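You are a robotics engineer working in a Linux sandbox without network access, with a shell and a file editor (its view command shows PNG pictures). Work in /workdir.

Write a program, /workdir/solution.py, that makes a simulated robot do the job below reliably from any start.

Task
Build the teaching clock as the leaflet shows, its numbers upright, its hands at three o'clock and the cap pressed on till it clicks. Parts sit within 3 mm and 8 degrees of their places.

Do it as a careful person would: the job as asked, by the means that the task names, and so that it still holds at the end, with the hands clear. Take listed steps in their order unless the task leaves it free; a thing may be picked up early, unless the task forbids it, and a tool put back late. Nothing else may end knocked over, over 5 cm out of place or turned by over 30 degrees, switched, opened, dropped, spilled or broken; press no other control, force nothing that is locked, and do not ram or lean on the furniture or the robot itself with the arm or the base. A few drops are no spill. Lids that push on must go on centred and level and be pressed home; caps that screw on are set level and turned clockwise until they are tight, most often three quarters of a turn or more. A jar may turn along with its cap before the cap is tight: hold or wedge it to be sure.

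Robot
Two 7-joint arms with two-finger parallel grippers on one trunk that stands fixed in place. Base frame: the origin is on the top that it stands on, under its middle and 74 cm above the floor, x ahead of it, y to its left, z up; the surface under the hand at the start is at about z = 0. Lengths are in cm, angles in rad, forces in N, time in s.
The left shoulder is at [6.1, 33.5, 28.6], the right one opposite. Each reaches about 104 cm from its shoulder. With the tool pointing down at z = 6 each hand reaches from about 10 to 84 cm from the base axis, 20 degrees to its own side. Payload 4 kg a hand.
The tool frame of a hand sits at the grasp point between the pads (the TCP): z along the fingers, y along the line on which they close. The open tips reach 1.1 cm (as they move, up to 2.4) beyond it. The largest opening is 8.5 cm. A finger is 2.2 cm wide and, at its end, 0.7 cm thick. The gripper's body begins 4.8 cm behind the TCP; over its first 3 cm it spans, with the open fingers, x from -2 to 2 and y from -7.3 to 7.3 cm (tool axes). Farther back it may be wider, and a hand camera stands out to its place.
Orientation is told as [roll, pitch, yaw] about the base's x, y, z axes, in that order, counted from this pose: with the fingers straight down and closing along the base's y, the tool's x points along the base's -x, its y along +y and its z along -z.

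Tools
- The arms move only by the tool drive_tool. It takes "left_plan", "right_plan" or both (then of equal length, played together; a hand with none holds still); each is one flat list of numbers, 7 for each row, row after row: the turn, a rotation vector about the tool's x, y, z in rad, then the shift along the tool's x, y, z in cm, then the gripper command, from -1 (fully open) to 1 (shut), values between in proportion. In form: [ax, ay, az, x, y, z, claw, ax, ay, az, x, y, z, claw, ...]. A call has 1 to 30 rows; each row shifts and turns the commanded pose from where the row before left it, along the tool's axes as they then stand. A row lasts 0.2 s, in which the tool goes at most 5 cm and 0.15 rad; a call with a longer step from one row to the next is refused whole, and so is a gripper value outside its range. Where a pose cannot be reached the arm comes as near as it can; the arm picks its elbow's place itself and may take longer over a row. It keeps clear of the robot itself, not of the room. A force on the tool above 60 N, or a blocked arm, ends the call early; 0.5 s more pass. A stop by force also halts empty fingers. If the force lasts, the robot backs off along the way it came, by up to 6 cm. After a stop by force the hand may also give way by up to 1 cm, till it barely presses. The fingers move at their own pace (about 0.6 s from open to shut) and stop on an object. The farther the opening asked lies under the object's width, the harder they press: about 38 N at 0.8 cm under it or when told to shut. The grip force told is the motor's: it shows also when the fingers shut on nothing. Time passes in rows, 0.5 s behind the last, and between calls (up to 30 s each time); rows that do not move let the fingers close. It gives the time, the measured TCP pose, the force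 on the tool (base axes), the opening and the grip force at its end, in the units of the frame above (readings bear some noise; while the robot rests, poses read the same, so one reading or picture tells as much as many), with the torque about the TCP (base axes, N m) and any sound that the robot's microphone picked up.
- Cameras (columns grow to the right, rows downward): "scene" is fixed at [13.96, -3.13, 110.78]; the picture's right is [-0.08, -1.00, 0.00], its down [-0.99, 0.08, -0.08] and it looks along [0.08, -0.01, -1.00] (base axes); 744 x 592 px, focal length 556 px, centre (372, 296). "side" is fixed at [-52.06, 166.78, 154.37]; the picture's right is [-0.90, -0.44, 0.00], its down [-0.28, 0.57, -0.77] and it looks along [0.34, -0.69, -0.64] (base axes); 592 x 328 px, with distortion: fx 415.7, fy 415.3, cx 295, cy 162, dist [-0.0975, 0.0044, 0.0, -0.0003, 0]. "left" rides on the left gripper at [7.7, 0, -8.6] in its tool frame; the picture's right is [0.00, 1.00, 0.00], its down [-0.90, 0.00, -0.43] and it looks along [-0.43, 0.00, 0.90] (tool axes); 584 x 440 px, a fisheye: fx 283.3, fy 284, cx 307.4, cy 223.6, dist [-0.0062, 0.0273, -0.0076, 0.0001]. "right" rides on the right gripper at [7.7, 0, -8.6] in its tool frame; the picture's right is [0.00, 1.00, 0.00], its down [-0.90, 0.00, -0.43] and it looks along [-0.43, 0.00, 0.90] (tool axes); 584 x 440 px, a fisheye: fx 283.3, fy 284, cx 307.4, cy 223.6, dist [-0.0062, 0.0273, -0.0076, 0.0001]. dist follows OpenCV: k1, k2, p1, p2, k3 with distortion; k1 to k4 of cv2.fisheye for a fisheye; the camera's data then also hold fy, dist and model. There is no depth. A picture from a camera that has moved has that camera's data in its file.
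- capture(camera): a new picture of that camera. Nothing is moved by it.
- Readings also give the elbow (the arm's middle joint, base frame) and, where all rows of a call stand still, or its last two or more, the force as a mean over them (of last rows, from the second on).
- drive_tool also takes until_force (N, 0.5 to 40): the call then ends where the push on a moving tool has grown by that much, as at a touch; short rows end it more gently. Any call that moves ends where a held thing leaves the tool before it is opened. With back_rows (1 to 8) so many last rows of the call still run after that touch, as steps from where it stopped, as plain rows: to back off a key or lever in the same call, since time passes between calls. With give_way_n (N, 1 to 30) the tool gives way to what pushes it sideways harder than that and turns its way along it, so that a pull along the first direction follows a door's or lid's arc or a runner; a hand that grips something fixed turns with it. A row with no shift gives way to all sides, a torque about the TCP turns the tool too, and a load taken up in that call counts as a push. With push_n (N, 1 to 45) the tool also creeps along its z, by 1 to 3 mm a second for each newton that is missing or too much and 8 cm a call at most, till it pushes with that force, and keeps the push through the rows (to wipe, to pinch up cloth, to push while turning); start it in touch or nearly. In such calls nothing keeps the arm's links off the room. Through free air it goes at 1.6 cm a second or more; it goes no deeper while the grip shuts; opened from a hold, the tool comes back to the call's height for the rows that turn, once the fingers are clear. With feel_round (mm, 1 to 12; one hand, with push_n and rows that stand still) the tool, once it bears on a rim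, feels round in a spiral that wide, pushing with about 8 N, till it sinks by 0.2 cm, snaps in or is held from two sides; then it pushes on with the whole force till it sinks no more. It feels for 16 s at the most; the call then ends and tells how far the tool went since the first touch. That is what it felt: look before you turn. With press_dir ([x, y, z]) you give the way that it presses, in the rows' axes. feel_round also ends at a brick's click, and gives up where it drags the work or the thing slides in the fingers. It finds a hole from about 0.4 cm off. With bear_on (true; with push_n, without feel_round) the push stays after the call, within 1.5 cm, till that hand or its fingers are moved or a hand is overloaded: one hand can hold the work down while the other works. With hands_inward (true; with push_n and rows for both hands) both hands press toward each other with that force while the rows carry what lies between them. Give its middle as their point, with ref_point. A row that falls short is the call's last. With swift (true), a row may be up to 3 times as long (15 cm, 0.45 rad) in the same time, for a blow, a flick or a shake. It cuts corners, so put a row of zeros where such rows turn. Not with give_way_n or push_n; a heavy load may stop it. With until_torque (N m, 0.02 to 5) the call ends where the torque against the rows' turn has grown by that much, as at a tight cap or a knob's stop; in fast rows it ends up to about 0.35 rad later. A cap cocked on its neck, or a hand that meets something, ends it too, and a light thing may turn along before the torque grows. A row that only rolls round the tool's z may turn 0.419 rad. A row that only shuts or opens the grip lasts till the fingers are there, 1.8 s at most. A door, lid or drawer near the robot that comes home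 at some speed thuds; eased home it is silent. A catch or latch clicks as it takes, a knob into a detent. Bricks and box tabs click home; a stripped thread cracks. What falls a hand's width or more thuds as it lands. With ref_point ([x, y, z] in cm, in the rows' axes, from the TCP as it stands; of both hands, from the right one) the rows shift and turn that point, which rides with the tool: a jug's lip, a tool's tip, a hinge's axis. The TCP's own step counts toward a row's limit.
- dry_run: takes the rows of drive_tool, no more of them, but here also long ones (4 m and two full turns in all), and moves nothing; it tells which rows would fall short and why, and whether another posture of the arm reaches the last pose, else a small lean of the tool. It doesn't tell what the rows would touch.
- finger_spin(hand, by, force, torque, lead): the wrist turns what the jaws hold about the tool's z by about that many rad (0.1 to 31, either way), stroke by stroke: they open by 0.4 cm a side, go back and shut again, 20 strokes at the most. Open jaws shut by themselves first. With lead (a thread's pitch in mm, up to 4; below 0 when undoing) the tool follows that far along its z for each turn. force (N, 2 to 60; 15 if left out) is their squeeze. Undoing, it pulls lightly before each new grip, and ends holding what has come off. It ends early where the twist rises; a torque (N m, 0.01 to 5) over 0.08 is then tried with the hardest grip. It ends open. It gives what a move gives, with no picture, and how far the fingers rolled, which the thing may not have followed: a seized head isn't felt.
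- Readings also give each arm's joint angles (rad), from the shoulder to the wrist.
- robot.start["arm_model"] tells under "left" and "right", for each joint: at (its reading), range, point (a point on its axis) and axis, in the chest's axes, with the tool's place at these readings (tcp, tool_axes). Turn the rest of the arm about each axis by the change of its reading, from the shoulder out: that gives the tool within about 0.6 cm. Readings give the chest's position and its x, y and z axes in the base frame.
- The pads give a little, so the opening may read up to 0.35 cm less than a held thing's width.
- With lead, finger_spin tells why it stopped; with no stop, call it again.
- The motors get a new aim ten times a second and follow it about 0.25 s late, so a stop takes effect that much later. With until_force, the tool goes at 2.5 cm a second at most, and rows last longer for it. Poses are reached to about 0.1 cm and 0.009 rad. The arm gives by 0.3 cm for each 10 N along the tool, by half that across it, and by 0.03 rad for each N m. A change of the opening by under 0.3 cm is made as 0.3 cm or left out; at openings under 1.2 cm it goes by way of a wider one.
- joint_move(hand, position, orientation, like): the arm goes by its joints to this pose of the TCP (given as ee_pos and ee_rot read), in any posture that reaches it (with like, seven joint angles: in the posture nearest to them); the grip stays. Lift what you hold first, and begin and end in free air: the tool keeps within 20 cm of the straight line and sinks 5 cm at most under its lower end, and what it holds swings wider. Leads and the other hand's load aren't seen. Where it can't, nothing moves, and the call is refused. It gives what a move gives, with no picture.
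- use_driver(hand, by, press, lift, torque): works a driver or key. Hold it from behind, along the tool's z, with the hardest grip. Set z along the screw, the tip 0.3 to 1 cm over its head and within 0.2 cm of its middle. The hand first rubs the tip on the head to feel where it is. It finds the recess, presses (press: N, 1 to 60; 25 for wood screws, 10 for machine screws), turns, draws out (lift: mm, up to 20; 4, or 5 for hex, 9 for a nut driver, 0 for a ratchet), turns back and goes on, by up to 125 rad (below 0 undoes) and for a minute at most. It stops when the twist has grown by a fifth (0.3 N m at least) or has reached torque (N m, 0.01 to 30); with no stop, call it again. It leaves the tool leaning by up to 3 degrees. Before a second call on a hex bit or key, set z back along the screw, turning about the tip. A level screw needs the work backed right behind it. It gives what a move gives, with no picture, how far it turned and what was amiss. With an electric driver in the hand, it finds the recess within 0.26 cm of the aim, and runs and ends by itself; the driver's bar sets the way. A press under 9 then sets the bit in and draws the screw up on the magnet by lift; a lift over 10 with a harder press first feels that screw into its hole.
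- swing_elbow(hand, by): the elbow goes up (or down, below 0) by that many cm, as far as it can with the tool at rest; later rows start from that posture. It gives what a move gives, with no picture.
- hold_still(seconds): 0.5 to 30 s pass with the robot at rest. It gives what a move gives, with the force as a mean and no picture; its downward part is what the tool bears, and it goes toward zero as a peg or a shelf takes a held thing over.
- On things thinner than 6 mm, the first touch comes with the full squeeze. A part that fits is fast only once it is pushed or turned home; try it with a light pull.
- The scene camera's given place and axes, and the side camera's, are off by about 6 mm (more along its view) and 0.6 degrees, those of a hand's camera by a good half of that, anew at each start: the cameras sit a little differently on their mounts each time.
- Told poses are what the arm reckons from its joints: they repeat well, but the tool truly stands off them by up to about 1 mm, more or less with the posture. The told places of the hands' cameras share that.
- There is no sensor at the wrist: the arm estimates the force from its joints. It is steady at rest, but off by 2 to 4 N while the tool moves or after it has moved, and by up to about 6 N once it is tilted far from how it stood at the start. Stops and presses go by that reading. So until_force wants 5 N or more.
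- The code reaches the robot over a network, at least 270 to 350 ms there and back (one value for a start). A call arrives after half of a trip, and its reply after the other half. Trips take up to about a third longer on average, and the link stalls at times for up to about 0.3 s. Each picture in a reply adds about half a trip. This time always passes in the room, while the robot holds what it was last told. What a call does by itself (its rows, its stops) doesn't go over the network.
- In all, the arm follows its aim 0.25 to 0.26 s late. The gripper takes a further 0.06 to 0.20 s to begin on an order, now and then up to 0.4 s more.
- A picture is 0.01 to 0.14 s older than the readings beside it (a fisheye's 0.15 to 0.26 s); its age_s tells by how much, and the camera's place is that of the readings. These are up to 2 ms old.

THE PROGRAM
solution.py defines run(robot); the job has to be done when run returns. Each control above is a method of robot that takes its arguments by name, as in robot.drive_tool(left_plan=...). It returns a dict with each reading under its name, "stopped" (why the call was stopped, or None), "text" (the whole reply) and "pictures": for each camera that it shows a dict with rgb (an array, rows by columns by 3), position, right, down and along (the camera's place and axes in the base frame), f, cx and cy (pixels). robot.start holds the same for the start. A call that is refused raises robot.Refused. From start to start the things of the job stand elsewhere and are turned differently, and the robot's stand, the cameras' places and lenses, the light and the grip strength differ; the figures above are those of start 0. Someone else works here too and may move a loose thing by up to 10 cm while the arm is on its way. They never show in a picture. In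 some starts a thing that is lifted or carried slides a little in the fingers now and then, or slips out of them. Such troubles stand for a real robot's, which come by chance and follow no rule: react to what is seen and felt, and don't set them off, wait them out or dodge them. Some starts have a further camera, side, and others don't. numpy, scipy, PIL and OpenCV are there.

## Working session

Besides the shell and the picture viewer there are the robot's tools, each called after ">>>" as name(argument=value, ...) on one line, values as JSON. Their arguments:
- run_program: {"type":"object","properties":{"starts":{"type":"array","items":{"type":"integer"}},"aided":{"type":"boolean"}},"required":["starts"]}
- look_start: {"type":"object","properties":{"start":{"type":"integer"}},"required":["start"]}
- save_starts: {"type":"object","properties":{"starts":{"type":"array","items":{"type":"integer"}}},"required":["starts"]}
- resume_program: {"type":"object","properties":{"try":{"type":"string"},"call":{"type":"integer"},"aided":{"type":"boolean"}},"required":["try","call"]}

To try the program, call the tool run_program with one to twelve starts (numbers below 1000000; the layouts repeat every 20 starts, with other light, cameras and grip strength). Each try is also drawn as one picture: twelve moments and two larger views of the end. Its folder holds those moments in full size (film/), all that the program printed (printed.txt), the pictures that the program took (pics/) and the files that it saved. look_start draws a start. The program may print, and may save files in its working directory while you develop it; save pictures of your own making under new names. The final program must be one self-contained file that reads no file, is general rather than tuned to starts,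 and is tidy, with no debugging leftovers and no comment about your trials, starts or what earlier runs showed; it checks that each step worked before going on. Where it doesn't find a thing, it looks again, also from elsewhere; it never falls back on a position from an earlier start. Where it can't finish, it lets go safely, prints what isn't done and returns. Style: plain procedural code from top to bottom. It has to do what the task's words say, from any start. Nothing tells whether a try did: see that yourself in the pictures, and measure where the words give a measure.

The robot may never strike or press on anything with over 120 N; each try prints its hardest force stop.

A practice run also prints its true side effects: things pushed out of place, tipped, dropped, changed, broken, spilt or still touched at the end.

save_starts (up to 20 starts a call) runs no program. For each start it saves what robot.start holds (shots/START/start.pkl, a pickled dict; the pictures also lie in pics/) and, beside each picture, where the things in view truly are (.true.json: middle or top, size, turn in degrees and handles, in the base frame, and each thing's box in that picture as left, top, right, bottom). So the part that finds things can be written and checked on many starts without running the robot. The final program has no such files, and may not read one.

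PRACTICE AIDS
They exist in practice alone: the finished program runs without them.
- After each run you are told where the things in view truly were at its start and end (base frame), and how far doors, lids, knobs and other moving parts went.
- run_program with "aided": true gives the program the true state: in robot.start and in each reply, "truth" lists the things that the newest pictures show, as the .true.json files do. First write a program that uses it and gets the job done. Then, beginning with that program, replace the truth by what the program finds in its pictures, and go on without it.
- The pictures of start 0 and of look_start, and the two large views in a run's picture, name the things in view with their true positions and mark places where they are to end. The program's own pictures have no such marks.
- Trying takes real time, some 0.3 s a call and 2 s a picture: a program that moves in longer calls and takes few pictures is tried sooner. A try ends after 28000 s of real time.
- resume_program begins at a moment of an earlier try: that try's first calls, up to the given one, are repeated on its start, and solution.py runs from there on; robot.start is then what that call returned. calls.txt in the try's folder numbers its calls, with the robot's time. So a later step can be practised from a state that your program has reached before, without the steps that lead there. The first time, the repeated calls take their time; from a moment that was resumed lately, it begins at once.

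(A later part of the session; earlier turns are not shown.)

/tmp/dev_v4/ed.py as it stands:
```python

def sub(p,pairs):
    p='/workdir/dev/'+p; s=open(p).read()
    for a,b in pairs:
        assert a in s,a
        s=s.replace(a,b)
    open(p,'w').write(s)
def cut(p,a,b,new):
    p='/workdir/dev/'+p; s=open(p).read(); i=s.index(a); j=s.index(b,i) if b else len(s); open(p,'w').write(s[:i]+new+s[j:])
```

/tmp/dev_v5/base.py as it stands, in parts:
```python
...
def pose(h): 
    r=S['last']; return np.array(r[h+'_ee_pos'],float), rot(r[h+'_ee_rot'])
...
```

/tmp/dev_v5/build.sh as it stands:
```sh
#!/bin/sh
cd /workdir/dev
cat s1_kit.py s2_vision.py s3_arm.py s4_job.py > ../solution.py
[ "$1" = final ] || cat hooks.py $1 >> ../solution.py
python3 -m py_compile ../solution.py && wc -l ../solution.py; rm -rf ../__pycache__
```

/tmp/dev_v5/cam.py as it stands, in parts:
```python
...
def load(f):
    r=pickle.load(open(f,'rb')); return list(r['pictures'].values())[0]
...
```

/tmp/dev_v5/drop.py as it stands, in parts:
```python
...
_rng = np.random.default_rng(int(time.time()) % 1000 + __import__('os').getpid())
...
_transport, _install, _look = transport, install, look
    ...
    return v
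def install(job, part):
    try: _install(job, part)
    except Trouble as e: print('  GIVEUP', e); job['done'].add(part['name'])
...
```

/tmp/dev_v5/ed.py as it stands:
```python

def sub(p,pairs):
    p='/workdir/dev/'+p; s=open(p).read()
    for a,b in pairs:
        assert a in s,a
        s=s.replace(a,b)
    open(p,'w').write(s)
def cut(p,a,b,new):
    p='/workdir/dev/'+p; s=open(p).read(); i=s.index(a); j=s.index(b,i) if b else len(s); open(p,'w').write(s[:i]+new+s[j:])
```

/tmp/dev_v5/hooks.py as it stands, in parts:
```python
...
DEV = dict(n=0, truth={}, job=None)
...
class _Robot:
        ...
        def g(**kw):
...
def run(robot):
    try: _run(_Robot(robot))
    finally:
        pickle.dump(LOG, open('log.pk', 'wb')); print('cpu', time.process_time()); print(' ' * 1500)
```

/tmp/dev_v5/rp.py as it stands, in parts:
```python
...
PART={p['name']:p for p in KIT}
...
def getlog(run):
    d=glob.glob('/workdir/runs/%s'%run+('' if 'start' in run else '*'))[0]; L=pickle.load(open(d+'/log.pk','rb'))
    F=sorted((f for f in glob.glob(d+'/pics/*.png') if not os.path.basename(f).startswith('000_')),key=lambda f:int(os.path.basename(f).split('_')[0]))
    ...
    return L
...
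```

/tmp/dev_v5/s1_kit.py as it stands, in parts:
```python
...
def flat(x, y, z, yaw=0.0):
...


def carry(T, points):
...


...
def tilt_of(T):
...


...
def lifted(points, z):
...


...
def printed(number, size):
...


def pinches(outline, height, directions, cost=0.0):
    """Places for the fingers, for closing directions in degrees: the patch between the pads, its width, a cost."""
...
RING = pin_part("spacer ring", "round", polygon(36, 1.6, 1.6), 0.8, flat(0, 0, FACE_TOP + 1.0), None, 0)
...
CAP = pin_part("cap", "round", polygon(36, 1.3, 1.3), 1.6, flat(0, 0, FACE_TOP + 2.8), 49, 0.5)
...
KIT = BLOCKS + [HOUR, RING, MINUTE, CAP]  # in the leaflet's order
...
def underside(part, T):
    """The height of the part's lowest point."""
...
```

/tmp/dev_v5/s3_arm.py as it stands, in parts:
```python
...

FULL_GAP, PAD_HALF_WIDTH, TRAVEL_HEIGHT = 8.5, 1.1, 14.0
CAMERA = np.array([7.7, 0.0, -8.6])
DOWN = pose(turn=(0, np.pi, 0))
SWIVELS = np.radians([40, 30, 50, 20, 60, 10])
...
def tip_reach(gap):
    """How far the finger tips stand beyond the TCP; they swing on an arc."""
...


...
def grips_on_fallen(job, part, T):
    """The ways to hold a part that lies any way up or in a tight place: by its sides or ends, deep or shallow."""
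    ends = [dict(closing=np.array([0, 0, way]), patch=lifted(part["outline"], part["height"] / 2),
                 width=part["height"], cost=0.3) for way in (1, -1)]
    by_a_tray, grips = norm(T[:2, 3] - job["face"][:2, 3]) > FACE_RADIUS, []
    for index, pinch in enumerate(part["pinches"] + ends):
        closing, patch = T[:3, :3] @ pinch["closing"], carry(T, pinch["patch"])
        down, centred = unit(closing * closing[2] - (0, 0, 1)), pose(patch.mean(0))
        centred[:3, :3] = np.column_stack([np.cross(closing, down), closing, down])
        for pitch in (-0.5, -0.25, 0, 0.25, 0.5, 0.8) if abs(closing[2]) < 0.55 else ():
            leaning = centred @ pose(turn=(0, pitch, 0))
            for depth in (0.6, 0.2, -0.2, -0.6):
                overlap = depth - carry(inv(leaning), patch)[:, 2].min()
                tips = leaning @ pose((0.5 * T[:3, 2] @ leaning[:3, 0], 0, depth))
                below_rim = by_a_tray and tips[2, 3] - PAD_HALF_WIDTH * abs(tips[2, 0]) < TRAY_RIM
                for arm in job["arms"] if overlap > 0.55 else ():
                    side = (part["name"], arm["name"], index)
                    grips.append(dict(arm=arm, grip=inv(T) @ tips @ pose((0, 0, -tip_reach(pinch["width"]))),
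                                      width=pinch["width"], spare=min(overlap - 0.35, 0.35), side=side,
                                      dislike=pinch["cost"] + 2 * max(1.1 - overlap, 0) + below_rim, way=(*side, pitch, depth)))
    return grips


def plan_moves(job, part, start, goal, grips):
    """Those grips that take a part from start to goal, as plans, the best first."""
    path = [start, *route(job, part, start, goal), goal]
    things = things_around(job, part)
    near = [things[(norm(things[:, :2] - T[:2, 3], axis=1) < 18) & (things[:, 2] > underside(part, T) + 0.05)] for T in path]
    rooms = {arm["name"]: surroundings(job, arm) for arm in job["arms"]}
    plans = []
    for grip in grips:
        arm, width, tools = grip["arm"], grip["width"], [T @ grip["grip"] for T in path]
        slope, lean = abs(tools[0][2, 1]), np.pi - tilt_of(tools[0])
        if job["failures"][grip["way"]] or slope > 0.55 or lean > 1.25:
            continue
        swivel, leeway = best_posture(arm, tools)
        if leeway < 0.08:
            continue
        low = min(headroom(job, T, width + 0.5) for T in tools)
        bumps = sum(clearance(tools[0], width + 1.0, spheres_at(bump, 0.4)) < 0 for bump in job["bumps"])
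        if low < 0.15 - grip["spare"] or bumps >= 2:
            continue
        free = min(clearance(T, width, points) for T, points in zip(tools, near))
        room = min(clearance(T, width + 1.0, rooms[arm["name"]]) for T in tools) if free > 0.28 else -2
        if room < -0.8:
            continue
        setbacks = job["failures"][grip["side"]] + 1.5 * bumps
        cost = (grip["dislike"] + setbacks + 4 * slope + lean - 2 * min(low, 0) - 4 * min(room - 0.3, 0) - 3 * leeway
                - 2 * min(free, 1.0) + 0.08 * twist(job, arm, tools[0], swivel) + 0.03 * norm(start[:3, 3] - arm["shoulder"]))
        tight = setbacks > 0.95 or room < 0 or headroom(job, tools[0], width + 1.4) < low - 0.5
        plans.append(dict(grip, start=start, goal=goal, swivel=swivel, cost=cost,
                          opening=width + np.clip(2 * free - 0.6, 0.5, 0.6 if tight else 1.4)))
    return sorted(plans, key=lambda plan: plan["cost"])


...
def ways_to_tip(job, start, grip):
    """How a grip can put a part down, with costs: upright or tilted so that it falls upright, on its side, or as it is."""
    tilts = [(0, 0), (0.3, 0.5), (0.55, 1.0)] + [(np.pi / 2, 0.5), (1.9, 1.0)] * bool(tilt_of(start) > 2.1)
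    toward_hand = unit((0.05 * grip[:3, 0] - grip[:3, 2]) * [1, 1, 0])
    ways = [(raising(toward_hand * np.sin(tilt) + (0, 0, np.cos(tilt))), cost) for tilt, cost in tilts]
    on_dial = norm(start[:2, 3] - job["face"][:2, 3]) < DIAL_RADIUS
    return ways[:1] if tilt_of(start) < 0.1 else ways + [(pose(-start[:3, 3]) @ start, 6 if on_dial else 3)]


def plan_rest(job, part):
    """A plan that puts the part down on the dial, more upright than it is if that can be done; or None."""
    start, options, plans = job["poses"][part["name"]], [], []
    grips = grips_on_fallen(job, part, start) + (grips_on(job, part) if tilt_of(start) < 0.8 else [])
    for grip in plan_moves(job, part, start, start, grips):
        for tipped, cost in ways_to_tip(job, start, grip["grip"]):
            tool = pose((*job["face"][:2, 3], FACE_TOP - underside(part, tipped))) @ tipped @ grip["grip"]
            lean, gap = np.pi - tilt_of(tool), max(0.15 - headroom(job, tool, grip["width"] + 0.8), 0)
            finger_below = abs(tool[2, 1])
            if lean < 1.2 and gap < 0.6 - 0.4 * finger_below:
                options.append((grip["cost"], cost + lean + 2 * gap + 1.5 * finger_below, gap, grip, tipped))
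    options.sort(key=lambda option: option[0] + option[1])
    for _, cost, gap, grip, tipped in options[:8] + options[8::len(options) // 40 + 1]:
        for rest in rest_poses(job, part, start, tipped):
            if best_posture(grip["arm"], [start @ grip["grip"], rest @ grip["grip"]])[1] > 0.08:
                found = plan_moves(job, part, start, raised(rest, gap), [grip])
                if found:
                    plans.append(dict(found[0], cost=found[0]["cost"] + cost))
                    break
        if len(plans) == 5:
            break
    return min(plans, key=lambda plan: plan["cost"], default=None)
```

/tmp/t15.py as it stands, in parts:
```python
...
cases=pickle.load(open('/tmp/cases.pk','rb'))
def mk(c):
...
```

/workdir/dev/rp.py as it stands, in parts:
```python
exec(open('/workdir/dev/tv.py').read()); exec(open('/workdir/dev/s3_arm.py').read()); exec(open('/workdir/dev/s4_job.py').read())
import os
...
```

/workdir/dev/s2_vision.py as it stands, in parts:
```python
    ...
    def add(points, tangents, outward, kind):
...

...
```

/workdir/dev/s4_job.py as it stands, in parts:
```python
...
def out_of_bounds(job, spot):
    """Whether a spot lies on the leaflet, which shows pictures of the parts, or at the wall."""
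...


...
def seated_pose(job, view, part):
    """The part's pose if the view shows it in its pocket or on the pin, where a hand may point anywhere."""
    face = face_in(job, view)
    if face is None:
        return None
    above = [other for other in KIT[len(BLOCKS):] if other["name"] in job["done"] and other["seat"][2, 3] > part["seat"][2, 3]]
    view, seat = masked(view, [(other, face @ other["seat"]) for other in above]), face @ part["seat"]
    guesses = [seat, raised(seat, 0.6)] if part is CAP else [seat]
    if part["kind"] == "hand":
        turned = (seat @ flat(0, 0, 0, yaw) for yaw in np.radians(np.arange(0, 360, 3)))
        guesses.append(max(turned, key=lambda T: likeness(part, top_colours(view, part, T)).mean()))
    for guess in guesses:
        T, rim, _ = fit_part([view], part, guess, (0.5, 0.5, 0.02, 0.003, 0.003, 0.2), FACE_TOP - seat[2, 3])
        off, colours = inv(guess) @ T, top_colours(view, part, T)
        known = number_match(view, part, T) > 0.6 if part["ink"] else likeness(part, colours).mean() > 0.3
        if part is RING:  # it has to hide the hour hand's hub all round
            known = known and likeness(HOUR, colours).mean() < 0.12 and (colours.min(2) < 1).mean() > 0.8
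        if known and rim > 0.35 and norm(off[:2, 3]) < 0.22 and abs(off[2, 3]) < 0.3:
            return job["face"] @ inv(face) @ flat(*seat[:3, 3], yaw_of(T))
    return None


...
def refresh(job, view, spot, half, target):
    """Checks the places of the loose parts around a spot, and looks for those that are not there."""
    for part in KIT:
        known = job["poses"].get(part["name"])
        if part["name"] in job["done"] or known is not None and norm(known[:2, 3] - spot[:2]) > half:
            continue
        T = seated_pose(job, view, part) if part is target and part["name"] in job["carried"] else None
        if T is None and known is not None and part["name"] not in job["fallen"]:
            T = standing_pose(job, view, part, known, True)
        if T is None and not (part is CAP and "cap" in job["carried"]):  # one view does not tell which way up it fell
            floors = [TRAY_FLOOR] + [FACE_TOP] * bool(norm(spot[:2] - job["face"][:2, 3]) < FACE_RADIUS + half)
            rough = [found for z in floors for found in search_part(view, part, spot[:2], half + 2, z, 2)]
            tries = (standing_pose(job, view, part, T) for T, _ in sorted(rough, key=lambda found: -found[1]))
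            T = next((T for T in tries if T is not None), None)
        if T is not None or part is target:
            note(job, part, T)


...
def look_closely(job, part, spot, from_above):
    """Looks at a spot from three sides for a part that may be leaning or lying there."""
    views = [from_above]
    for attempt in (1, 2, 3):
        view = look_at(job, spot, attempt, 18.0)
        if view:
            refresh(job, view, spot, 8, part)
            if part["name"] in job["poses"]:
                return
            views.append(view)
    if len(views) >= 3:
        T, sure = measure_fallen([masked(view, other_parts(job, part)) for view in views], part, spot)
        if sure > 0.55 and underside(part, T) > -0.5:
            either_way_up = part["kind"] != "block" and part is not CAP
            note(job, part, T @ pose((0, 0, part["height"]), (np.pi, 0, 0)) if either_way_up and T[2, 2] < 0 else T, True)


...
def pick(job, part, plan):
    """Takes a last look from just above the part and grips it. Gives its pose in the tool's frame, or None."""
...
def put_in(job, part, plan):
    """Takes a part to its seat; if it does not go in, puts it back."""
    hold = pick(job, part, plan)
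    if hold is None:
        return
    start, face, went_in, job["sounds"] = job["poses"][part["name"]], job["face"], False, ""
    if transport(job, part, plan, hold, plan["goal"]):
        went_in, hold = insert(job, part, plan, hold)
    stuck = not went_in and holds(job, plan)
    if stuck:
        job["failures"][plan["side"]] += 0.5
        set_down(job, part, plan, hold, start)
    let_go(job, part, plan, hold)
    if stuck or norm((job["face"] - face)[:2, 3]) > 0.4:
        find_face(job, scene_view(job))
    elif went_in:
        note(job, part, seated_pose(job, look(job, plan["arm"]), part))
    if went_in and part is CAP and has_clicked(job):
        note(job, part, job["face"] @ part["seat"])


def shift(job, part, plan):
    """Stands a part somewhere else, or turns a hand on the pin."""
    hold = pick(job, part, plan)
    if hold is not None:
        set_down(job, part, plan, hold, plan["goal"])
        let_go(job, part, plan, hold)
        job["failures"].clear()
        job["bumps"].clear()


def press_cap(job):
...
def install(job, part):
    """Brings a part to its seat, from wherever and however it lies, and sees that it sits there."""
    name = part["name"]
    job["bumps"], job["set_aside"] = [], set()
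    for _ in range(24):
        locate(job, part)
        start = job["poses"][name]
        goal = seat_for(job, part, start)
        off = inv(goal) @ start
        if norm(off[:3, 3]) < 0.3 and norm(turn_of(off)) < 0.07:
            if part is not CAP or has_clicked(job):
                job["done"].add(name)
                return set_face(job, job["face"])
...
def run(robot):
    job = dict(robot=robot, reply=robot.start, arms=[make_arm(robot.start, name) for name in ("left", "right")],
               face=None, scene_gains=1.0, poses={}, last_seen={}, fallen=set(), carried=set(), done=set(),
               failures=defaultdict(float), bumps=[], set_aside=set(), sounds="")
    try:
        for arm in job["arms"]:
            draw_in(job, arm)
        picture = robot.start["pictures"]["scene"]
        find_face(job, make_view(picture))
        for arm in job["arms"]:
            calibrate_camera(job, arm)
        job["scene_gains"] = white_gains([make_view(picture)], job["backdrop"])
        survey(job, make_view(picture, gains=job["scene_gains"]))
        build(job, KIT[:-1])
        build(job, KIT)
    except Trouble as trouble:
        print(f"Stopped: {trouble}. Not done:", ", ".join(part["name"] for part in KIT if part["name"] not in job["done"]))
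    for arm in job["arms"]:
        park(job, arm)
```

View /tmp/a.png

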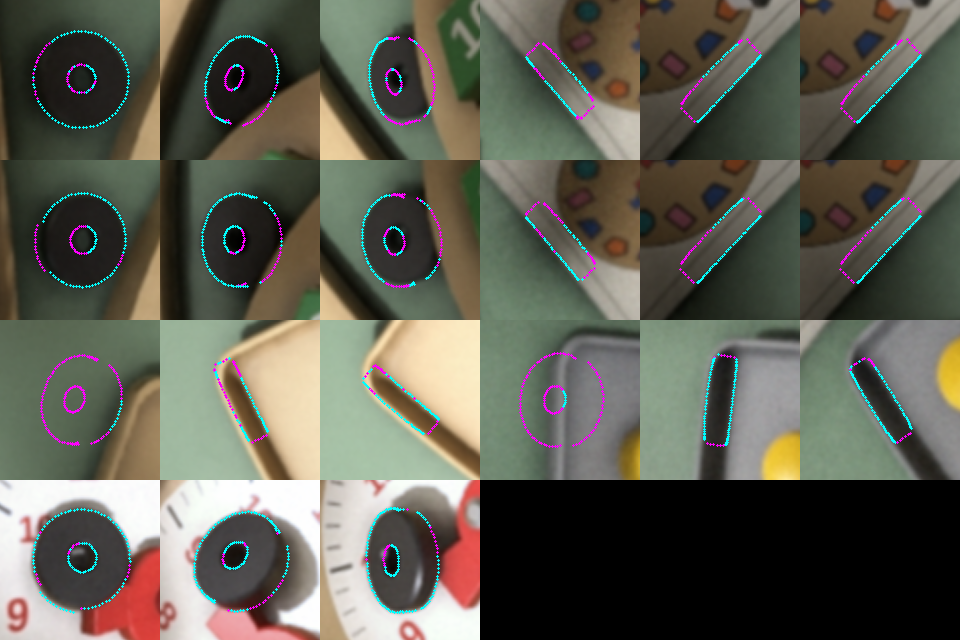

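```bash
cd /workdir; grep -c "press_cap" runs/01[1234]*/printed.txt | grep -v ":0"; cat > /tmp/e.py <<'EOF'
exec(open('/workdir/dev/ed.py').read())
sub('s3_arm.py',[('''    """The ways to hold a part that lies any way up or in a tight place: by its sides or ends, deep or shallow."""
    ends = [dict(closing=np.array([0, 0, way]), patch=lifted(part["outline"], part["height"] / 2),
                 width=part["height"], cost=0.3) for way in (1, -1)]
''','''    """The ways to hold a part that lies any way up or in a tight place: by its sides, ends or corners."""
    outline, height = part["outline"], part["height"]
    ends = [dict(closing=np.array([0, 0, way]), patch=lifted(outline, height / 2), width=height, cost=0.3)
            for way in (1, -1)]
    chords = [outline[i] - outline[j] for i in range(len(outline)) for j in range(i) if len(outline) < 6]
    spans = [np.degrees(np.arctan2(y, x)) for x, y in chords if np.ptp(outline @ (x, y)) < x * x + y * y + 0.01]
'''),
('''enumerate(part["pinches"] + ends):''','''enumerate(part["pinches"] + ends + pinches(outline, height, spans, 1.5)):'''),
('''if abs(closing[2]) < 0.55 else ():''','''if abs(closing[2]) < STEEPEST else ():'''),
('''slope > 0.55 or''','''slope > STEEPEST or'''),
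('''FULL_GAP, PAD_HALF_WIDTH, TRAVEL_HEIGHT = 8.5, 1.1, 14.0
''','''FULL_GAP, PAD_HALF_WIDTH, TRAVEL_HEIGHT = 8.5, 1.1, 14.0
STEEPEST = 0.73  # the sine of the steepest slope of the line on which the fingers close
'''),
('''        cost = (grip["dislike"] + setbacks +''','''        repeats = job["used"].count(grip["side"][::2])
        cost = (grip["dislike"] + setbacks + 0.7 * repeats +''')])
sub('s4_job.py',[('''        if T is None and not (part is CAP and "cap" in job["carried"]):  # one view does not tell which way up it fell
''','''        misleading = part["name"] in job["carried"] and (part is CAP or job["failures"][part["name"]] >= 2)
        if T is None and not misleading:  # one view may not tell how a dropped part lies
'''),
('''        if sure > 0.55 and underside(part, T) > -0.5:
''','''        if sure > (0.6 if part is RING else 0.45) and underside(part, T) > -0.5 and not out_of_bounds(job, T[:2, 3]):
'''),
('''    hold = pick(job, part, plan)
    if hold is None:
        return
''','''    hold = pick(job, part, plan)
    job["failures"][part["name"]] += part["name"] in job["carried"]
    if hold is None:
        return
'''),
('''        job["bumps"].clear()
''','''        job["bumps"].clear()
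        job["used"].append(plan["side"][::2])
'''),
('''    job["bumps"], job["set_aside"] = [], set()
''','''    job.update(bumps=[], used=[], set_aside=set())
'''),
('''bumps=[], set_aside=set(), sounds="")''','''bumps=[], used=[], set_aside=set(), sounds="")''')])
EOF
python3 /tmp/e.py; cat /tmp/t14.py; cat /tmp/t15.py
```

```text
runs/012_start15/printed.txt:46
runs/012_start18/printed.txt:44
exec(open('/workdir/dev/rp.py').read())
cases=[]
for s in (1,6,11,15,18):
    L=getlog(f'012_start{s}'); seen=set()
    for i,e in enumerate(L):
        for name,spot,nv,(T,sure) in e.get('fallen',[]):
            n=NAMES[[q['name'] for q in KIT].index(name)]
            E=[x for x in L[max(i-8,0):i+1] if x['camera']!='scene' and 'look_closely' in x['who']][-(nv-1):]
            top=[x for x in L[:i] if x['camera']!='scene' and 'look_at<locate' in x['who']][-1]
            tr=[t for x in E for t in x['truth'] if t['name'].startswith(n)]
            t=tr[-1] if tr else None
            near=t is not None and norm(np.array(t['centre'][:2])-spot)<4
            key=(name,tuple(np.round(t['centre'])),t['tilt']) if near else (name,tuple(np.round(spot)))
            if key in seen: continue
            seen.add(key); cases.append(dict(s=s,name=name,spot=spot,E=[top]+E,T=T,sure=sure,t=t if near else None,poses=e['poses'],face=e['face']))
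pickle.dump(cases,open('/tmp/cases.pk','wb'))
for c in cases:
    p=PART[c['name']]; o=p['outline']; m=carry(c['T'],np.r_[(o.max(0)+o.min(0))/2,p['height']/2]); t=c['t']
    if t: print(c['s'],c['name'][-8:],t['tilt'],round(np.degrees(tilt_of(c['T']))),round(norm(m-t['centre']),2),round(c['sure'],2),end=' | ')
print(); print('false',sorted(round(float(c['sure']),2) for c in cases if not c['t'])[-12:],len(cases))
exec(open('/workdir/dev/rp.py').read())
cases=pickle.load(open('/tmp/cases.pk','rb'))
def mk(c):
    st=pickle.load(open(f"/workdir/shots/{c['s']}/start.pkl",'rb')); tr=truths(json.load(open(f"/workdir/shots/{c['s']}/pics/000_scene.true.json"))['things'])
    return dict(reply=st,arms=[make_arm(st,h) for h in('left','right')],face=c['face'],backdrop=tr['teaching'],poses=dict(c['poses']),failures=defaultdict(float),done=set(),bumps=[])
def settle(p,T):
    t=tilt_of(T)
    if t<.75: T=flat(*T[:3,3],heading(T))
    elif t>2.4: T=flat(*T[:3,3],yaw_of(T))@pose(turn=(np.pi,0,0))
    else:
        o=p['outline']; n=unit(np.roll(o,-1,0)-o)[:,::-1]*[1,-1]; k=np.argmin(n@T[2,:2]); d=T[:3,:3]@np.r_[-n[k],0]
        R=raising(d)@T; R[:3,3]=T[:3,3]; T=R
    return raised(T,FACE_TOP-underside(p,T))
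def play(job,p,T):
    out=[]
    for _ in range(4):
        job['poses'][p['name']]=T; t0=time.time()
        if p['kind']!='block' and tilt_of(T)<.6 or tilt_of(T)<.01:
            if plan_moves(job,p,T,seat_for(job,p,T),grips_on(job,p)): out.append('SEAT'); break
        pl=plan_rest(job,p)
        if not pl: out.append('NONE(%.0fs)'%(time.time()-t0)); break
        out.append('%s%s p%.2f ->%.0f (%.0fs)'%(pl['side'][1][0],'E' if pl['side'][2]>=len(p['pinches']) else 's',pl['way'][3],np.degrees(tilt_of(pl['goal'])),time.time()-t0)); T=settle(p,pl['goal'])
    return ' | '.join(out)
if __name__=='__main__':
  for c in [c for c in cases if c['t'] and c['sure']>.55][int(sys.argv[1])::2]:
    p=PART[c['name']]; T=c['T']
    if p['kind']!='block' and T[2,2]<0: T=T@pose((0,0,p['height']),(np.pi,0,0))
    print(c['s'],c['name'][-8:],round(np.degrees(tilt_of(T))),play(mk(c),p,T),flush=True)
```

```bash
cd /workdir; cat > /tmp/t29.py <<'EOF'
src=open('/tmp/t15.py').read().split("if __name__")[0].replace("cases=pickle.load(open('/tmp/cases.pk','rb'))","").replace("bumps=[])","bumps=[],used=[])"); exec(src)
for s,name in ((4,'block 3'),(19,'block 3'),(9,'block 10'),(3,'hour hand')):
    F=[e for e in getlog('013_start%d'%s) if e['part']==name and any(f[0]==name for f in e.get('fallen',[]))]
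    e=F[min(2,len(F)-1)]; T=e['fallen'][0][3][0]; p=PART[name]
    if p['kind']!='block' and T[2,2]<0: T=T@pose((0,0,p['height']),(np.pi,0,0))
    job=mk(dict(s=s,face=e['face'],poses=e['poses'])); job['poses'][name]=T
    print(s,name,len(p['pinches']))
    for i in range(5):
        t0=time.time(); pl=plan_rest(job,p)
        if not pl: print('  none'); break
        tool=T@pl['grip']; print('  ',pl['way'][1:],round(pl['width'],2),'cost %.2f slope %.2f tipz %.2f goal tilt %.0f (%.0fs)'%(pl['cost'],abs(tool[2,1]),carry(tool,np.array([0,0,tip_reach(pl['width'])]))[2],np.degrees(tilt_of(pl['goal'])),time.time()-t0))
        if s==9: job['used'].append(pl['side'][::2])
        else: job['failures'][pl['side']]+=1
EOF
python3 /tmp/t29.py
```

```text
4 block 3 6
   ('right', 8, 0.5, 0.2) 3.98 cost 1.84 slope 0.01 tipz 0.64 goal tilt 0 (1s)
   ('right', 9, -0.5, 0.2) 3.98 cost 2.05 slope 0.01 tipz 0.64 goal tilt 0 (1s)
   ('left', 8, 0.25, 0.2) 3.98 cost 2.15 slope 0.01 tipz 0.65 goal tilt 0 (1s)
   ('right', 2, -0.25, 0.2) 3.45 cost 2.28 slope 0.41 tipz 1.37 goal tilt 17 (1s)
   ('right', 3, 0.25, 0.2) 3.45 cost 2.43 slope 0.41 tipz 1.37 goal tilt 0 (1s)
19 block 3 6
   ('right', 2, 0.25, 0.2) 3.45 cost 1.90 slope 0.34 tipz 1.31 goal tilt 0 (1s)
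   ('right', 3, -0.25, 0.2) 3.45 cost 2.03 slope 0.34 tipz 1.31 goal tilt 17 (1s)
   ('right', 10, 0, 0.6) 3.98 cost 2.09 slope 0.08 tipz 0.23 goal tilt 0 (1s)
   ('left', 3, -0.25, 0.2) 3.45 cost 2.37 slope 0.34 tipz 1.31 goal tilt 17 (1s)
   ('left', 10, -0.25, 0.2) 3.98 cost 2.56 slope 0.08 tipz 0.55 goal tilt 0 (1s)
9 block 10 4
   ('left', 4, -0.25, -0.6) 2.4 cost 2.65 slope 0.00 tipz 3.70 goal tilt 32 (2s)
   ('left', 4, -0.25, -0.6) 2.4 cost 3.35 slope 0.00 tipz 3.70 goal tilt 32 (2s)
   ('right', 5, 0.25, -0.2) 2.4 cost 3.73 slope 0.00 tipz 3.32 goal tilt 32 (2s)
   ('left', 4, -0.25, -0.6) 2.4 cost 4.05 slope 0.00 tipz 3.70 goal tilt 32 (2s)
   ('right', 5, 0.25, -0.2) 2.4 cost 4.43 slope 0.00 tipz 3.32 goal tilt 32 (2s)
3 hour hand 6
   ('left', 5, 0.8, 0.6) 1.72 cost 6.19 slope 0.62 tipz 3.78 goal tilt 17 (1s)
   ('left', 5, 0.8, 0.6) 1.72 cost 7.19 slope 0.62 tipz 3.78 goal tilt 17 (1s)
   ('left', 5, 0.8, 0.6) 1.72 cost 8.19 slope 0.62 tipz 3.78 goal tilt 17 (1s)
   ('right', 4, np.float64(0.15)) 1.72 cost 8.30 slope 0.62 tipz 3.72 goal tilt 0 (0s)
   ('right', 5, np.float64(0.3)) 1.72 cost 8.94 slope 0.62 tipz 3.80 goal tilt 17 (0s)
```

```bash
cd /workdir; cat > /tmp/t30.py <<'EOF'
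exec(open('/workdir/dev/rp.py').read())
import re
from collections import Counter
C=defaultdict(list)
for d in sorted(glob.glob('/workdir/runs/%s_start*'%sys.argv[1])):
    cur=None; last=None
    for l in open(d+'/printed.txt'):
        m=re.match(r"  REST (.*?) \[(.*?)\] \('(.)', (\d+), (\S+), .*array.*, (\d+)\)$",l)
        if m:
            p=PART[m[1]]; v=np.array(m[2].split(),float); t0=np.degrees(tilt_of(pose(turn=np.radians(v[3:])))); k=int(m[4])-len(p['pinches'])
            cur=[m[1],'side' if k<0 else 'end' if k<2 else 'corner',int(round(t0/45)*45),int(m[6]),False]
        elif l.startswith('=====') or 'pick FAILED' in l: cur=None
        elif cur and 'pick ok' in l: cur[4]=True
        elif cur and cur[4] and l.startswith('  TRUTH '+cur[0]):
            t=int(re.search(r'\], \S+, (\d+),',l)[1]); C[(cur[1],cur[2],cur[3] if cur[3] in(0,17,32,90,109) else -1)].append((cur[0][-2:].strip(),t)); cur=None
for k in sorted(C): print(k,dict(Counter(C[k])))
EOF
python3 /tmp/t30.py 013
```

```text
('end', 90, -1) {('6', 90): 1, ('10', 90): 2, ('9', 90): 1, ('4', 90): 1, ('12', 90): 1}
('end', 90, 32) {('nd', 180): 1, ('10', 90): 24, ('11', 0): 3, ('3', 90): 2, ('3', 0): 1, ('9', 0): 4, ('9', 90): 1, ('10', 0): 1, ('5', 0): 1, ('11', 90): 2}
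('end', 90, 90) {('nd', 90): 1, ('3', 90): 1, ('9', 90): 2, ('6', 90): 1}
('side', 0, 0) {('nd', 0): 1, ('2', 0): 1}
('side', 45, 0) {('1', 0): 3, ('11', 0): 1, ('5', 0): 2, ('7', 0): 1, ('3', 0): 1}
('side', 90, -1) {('4', 90): 1, ('5', 90): 1}
('side', 90, 0) {('7', 0): 2, ('6', 0): 1}
('side', 90, 17) {('6', 0): 2, ('8', 0): 1, ('10', 0): 1, ('1', 0): 2, ('4', 0): 2, ('12', 0): 1}
('side', 90, 32) {('10', 0): 1, ('12', 0): 2, ('6', 0): 1}
('side', 90, 90) {('1', 90): 1}
('side', 135, 90) {('7', 90): 1}
('side', 180, -1) {('11', 180): 1}
('side', 180, 90) {('6', 90): 1}
('side', 180, 109) {('9', 90): 1, ('11', 90): 1}
```

```bash
cd /workdir; cat > /tmp/e.py <<'EOF'
exec(open('/workdir/dev/ed.py').read())
sub('s3_arm.py',[('0.7 * repeats','1.5 * repeats'),('2 * gap + 1.5 * finger_below','2 * gap + (2 + 4 * gap) * finger_below')])
EOF
python3 /tmp/e.py; sed -i "s/for s,name in .*/for s,name in ((9,'block 10'),):/; s/range(5)/range(6)/" /tmp/t29.py; python3 /tmp/t29.py; cat >> /tmp/t29.py <<'EOF'
job['used']=[]
G=grips_on_fallen(job,p,T); P=plan_moves(job,p,T,T,G)
from collections import Counter
print(Counter(g['side'][1:] for g in G)); print(Counter(g['side'][1:] for g in P)); print([(g['way'][1:],round(g['cost'],1)) for g in P if g['side'][2]<4][:6])
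print([ (i,np.round(T[:3,:3]@q['closing'],2)) for i,q in enumerate(p['pinches'])])
EOF
python3 /tmp/t29.py | tail -4
```

```text
9 block 10 4
   ('left', 4, -0.25, -0.6) 2.4 cost 3.08 slope 0.00 tipz 3.70 goal tilt 32 (2s)
   ('right', 5, 0.25, -0.6) 2.4 cost 4.46 slope 0.00 tipz 3.70 goal tilt 32 (2s)
   ('left', 4, -0.25, -0.6) 2.4 cost 4.58 slope 0.00 tipz 3.70 goal tilt 32 (2s)
   ('right', 5, 0.25, -0.6) 2.4 cost 5.96 slope 0.00 tipz 3.70 goal tilt 32 (2s)
   ('left', 4, -0.25, -0.6) 2.4 cost 6.08 slope 0.00 tipz 3.70 goal tilt 32 (2s)
   ('right', 5, 0.25, -0.6) 2.4 cost 7.46 slope 0.00 tipz 3.70 goal tilt 32 (2s)
Counter({('left', 2): 24, ('right', 2): 24, ('left', 3): 24, ('right', 3): 24, ('left', 4): 24, ('right', 4): 24, ('left', 5): 24, ('right', 5): 24, ('left', 6): 10, ('right', 6): 10, ('left', 7): 10, ('right', 7): 10, ('left', 8): 10, ('right', 8): 10, ('left', 9): 10, ('right', 9): 10})
Counter({('right', 4): 20, ('right', 5): 16, ('left', 4): 8, ('left', 5): 4, ('left', 2): 3, ('right', 2): 3, ('left', 3): 2, ('right', 3): 2})
[(('left', 2, 0.5, -0.6), np.float64(1.2)), (('left', 2, 0.5, -0.2), np.float64(1.3)), (('left', 3, -0.5, -0.6), np.float64(1.5)), (('left', 3, -0.5, -0.2), np.float64(1.5)), (('left', 2, 0.8, -0.6), np.float64(1.5)), (('right', 3, -0.5, -0.6), np.float64(1.8))]
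[(0, array([0.01, 0.02, 1.  ])), (1, array([-0.01, -0.02, -1.  ])), (2, array([0.65, 0.67, 0.37])), (3, array([-0.65, -0.67, -0.37]))]
```

```bash
cd /workdir; cat > /tmp/e.py <<'EOF'
exec(open('/workdir/dev/ed.py').read())
sub('s3_arm.py',[('6 if on_dial else 3','4 if on_dial else 3')])
cut('drop.py','def install(job, part):',None,'''_given=set()
def install(job, part):
    try: _install(job, part)
    except Trouble as e: print('  GIVEUP', e); job['done'].add(part['name']); _given.add(part['name'])
_inspect = inspect
def inspect(job):
    job['done'] -= _given
    r = _inspect(job); job['done'] |= _given
    return r
# a weak first push on the cap, and hands first put on askew
_feel_in, _insert, _seat_for, _askew = feel_in, insert, seat_for, set()
def feel_in(job, arm, force): _feel_in(job, arm, 4 if force > 20 else force)
def insert(job, part, plan, hold):
    DEV['askew'] = part['kind'] == 'hand' and part['name'] not in _askew
    r = _insert(job, part, plan, hold); DEV['askew'] = False
    if r[0]: _askew.add(part['name'])
    return r
def seat_for(job, part, start):
    return _seat_for(job, part, start) @ flat(0, 0, 0, 0.3 if DEV.get('askew') else 0)
_dropped |= {p['name'] for p in KIT if _rng.random() < (0.45 if p['kind'] == 'block' else 0.3) and p['name'] not in ('block 3',)}
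''')
sub('hooks.py',[("print(' ' * 1500)","print('.' + ' ' * 10 + '\\n' * 1500 + '.')")])
EOF
python3 /tmp/e.py; dev/build.sh drop.py
```

```text
1749 ../solution.py
```

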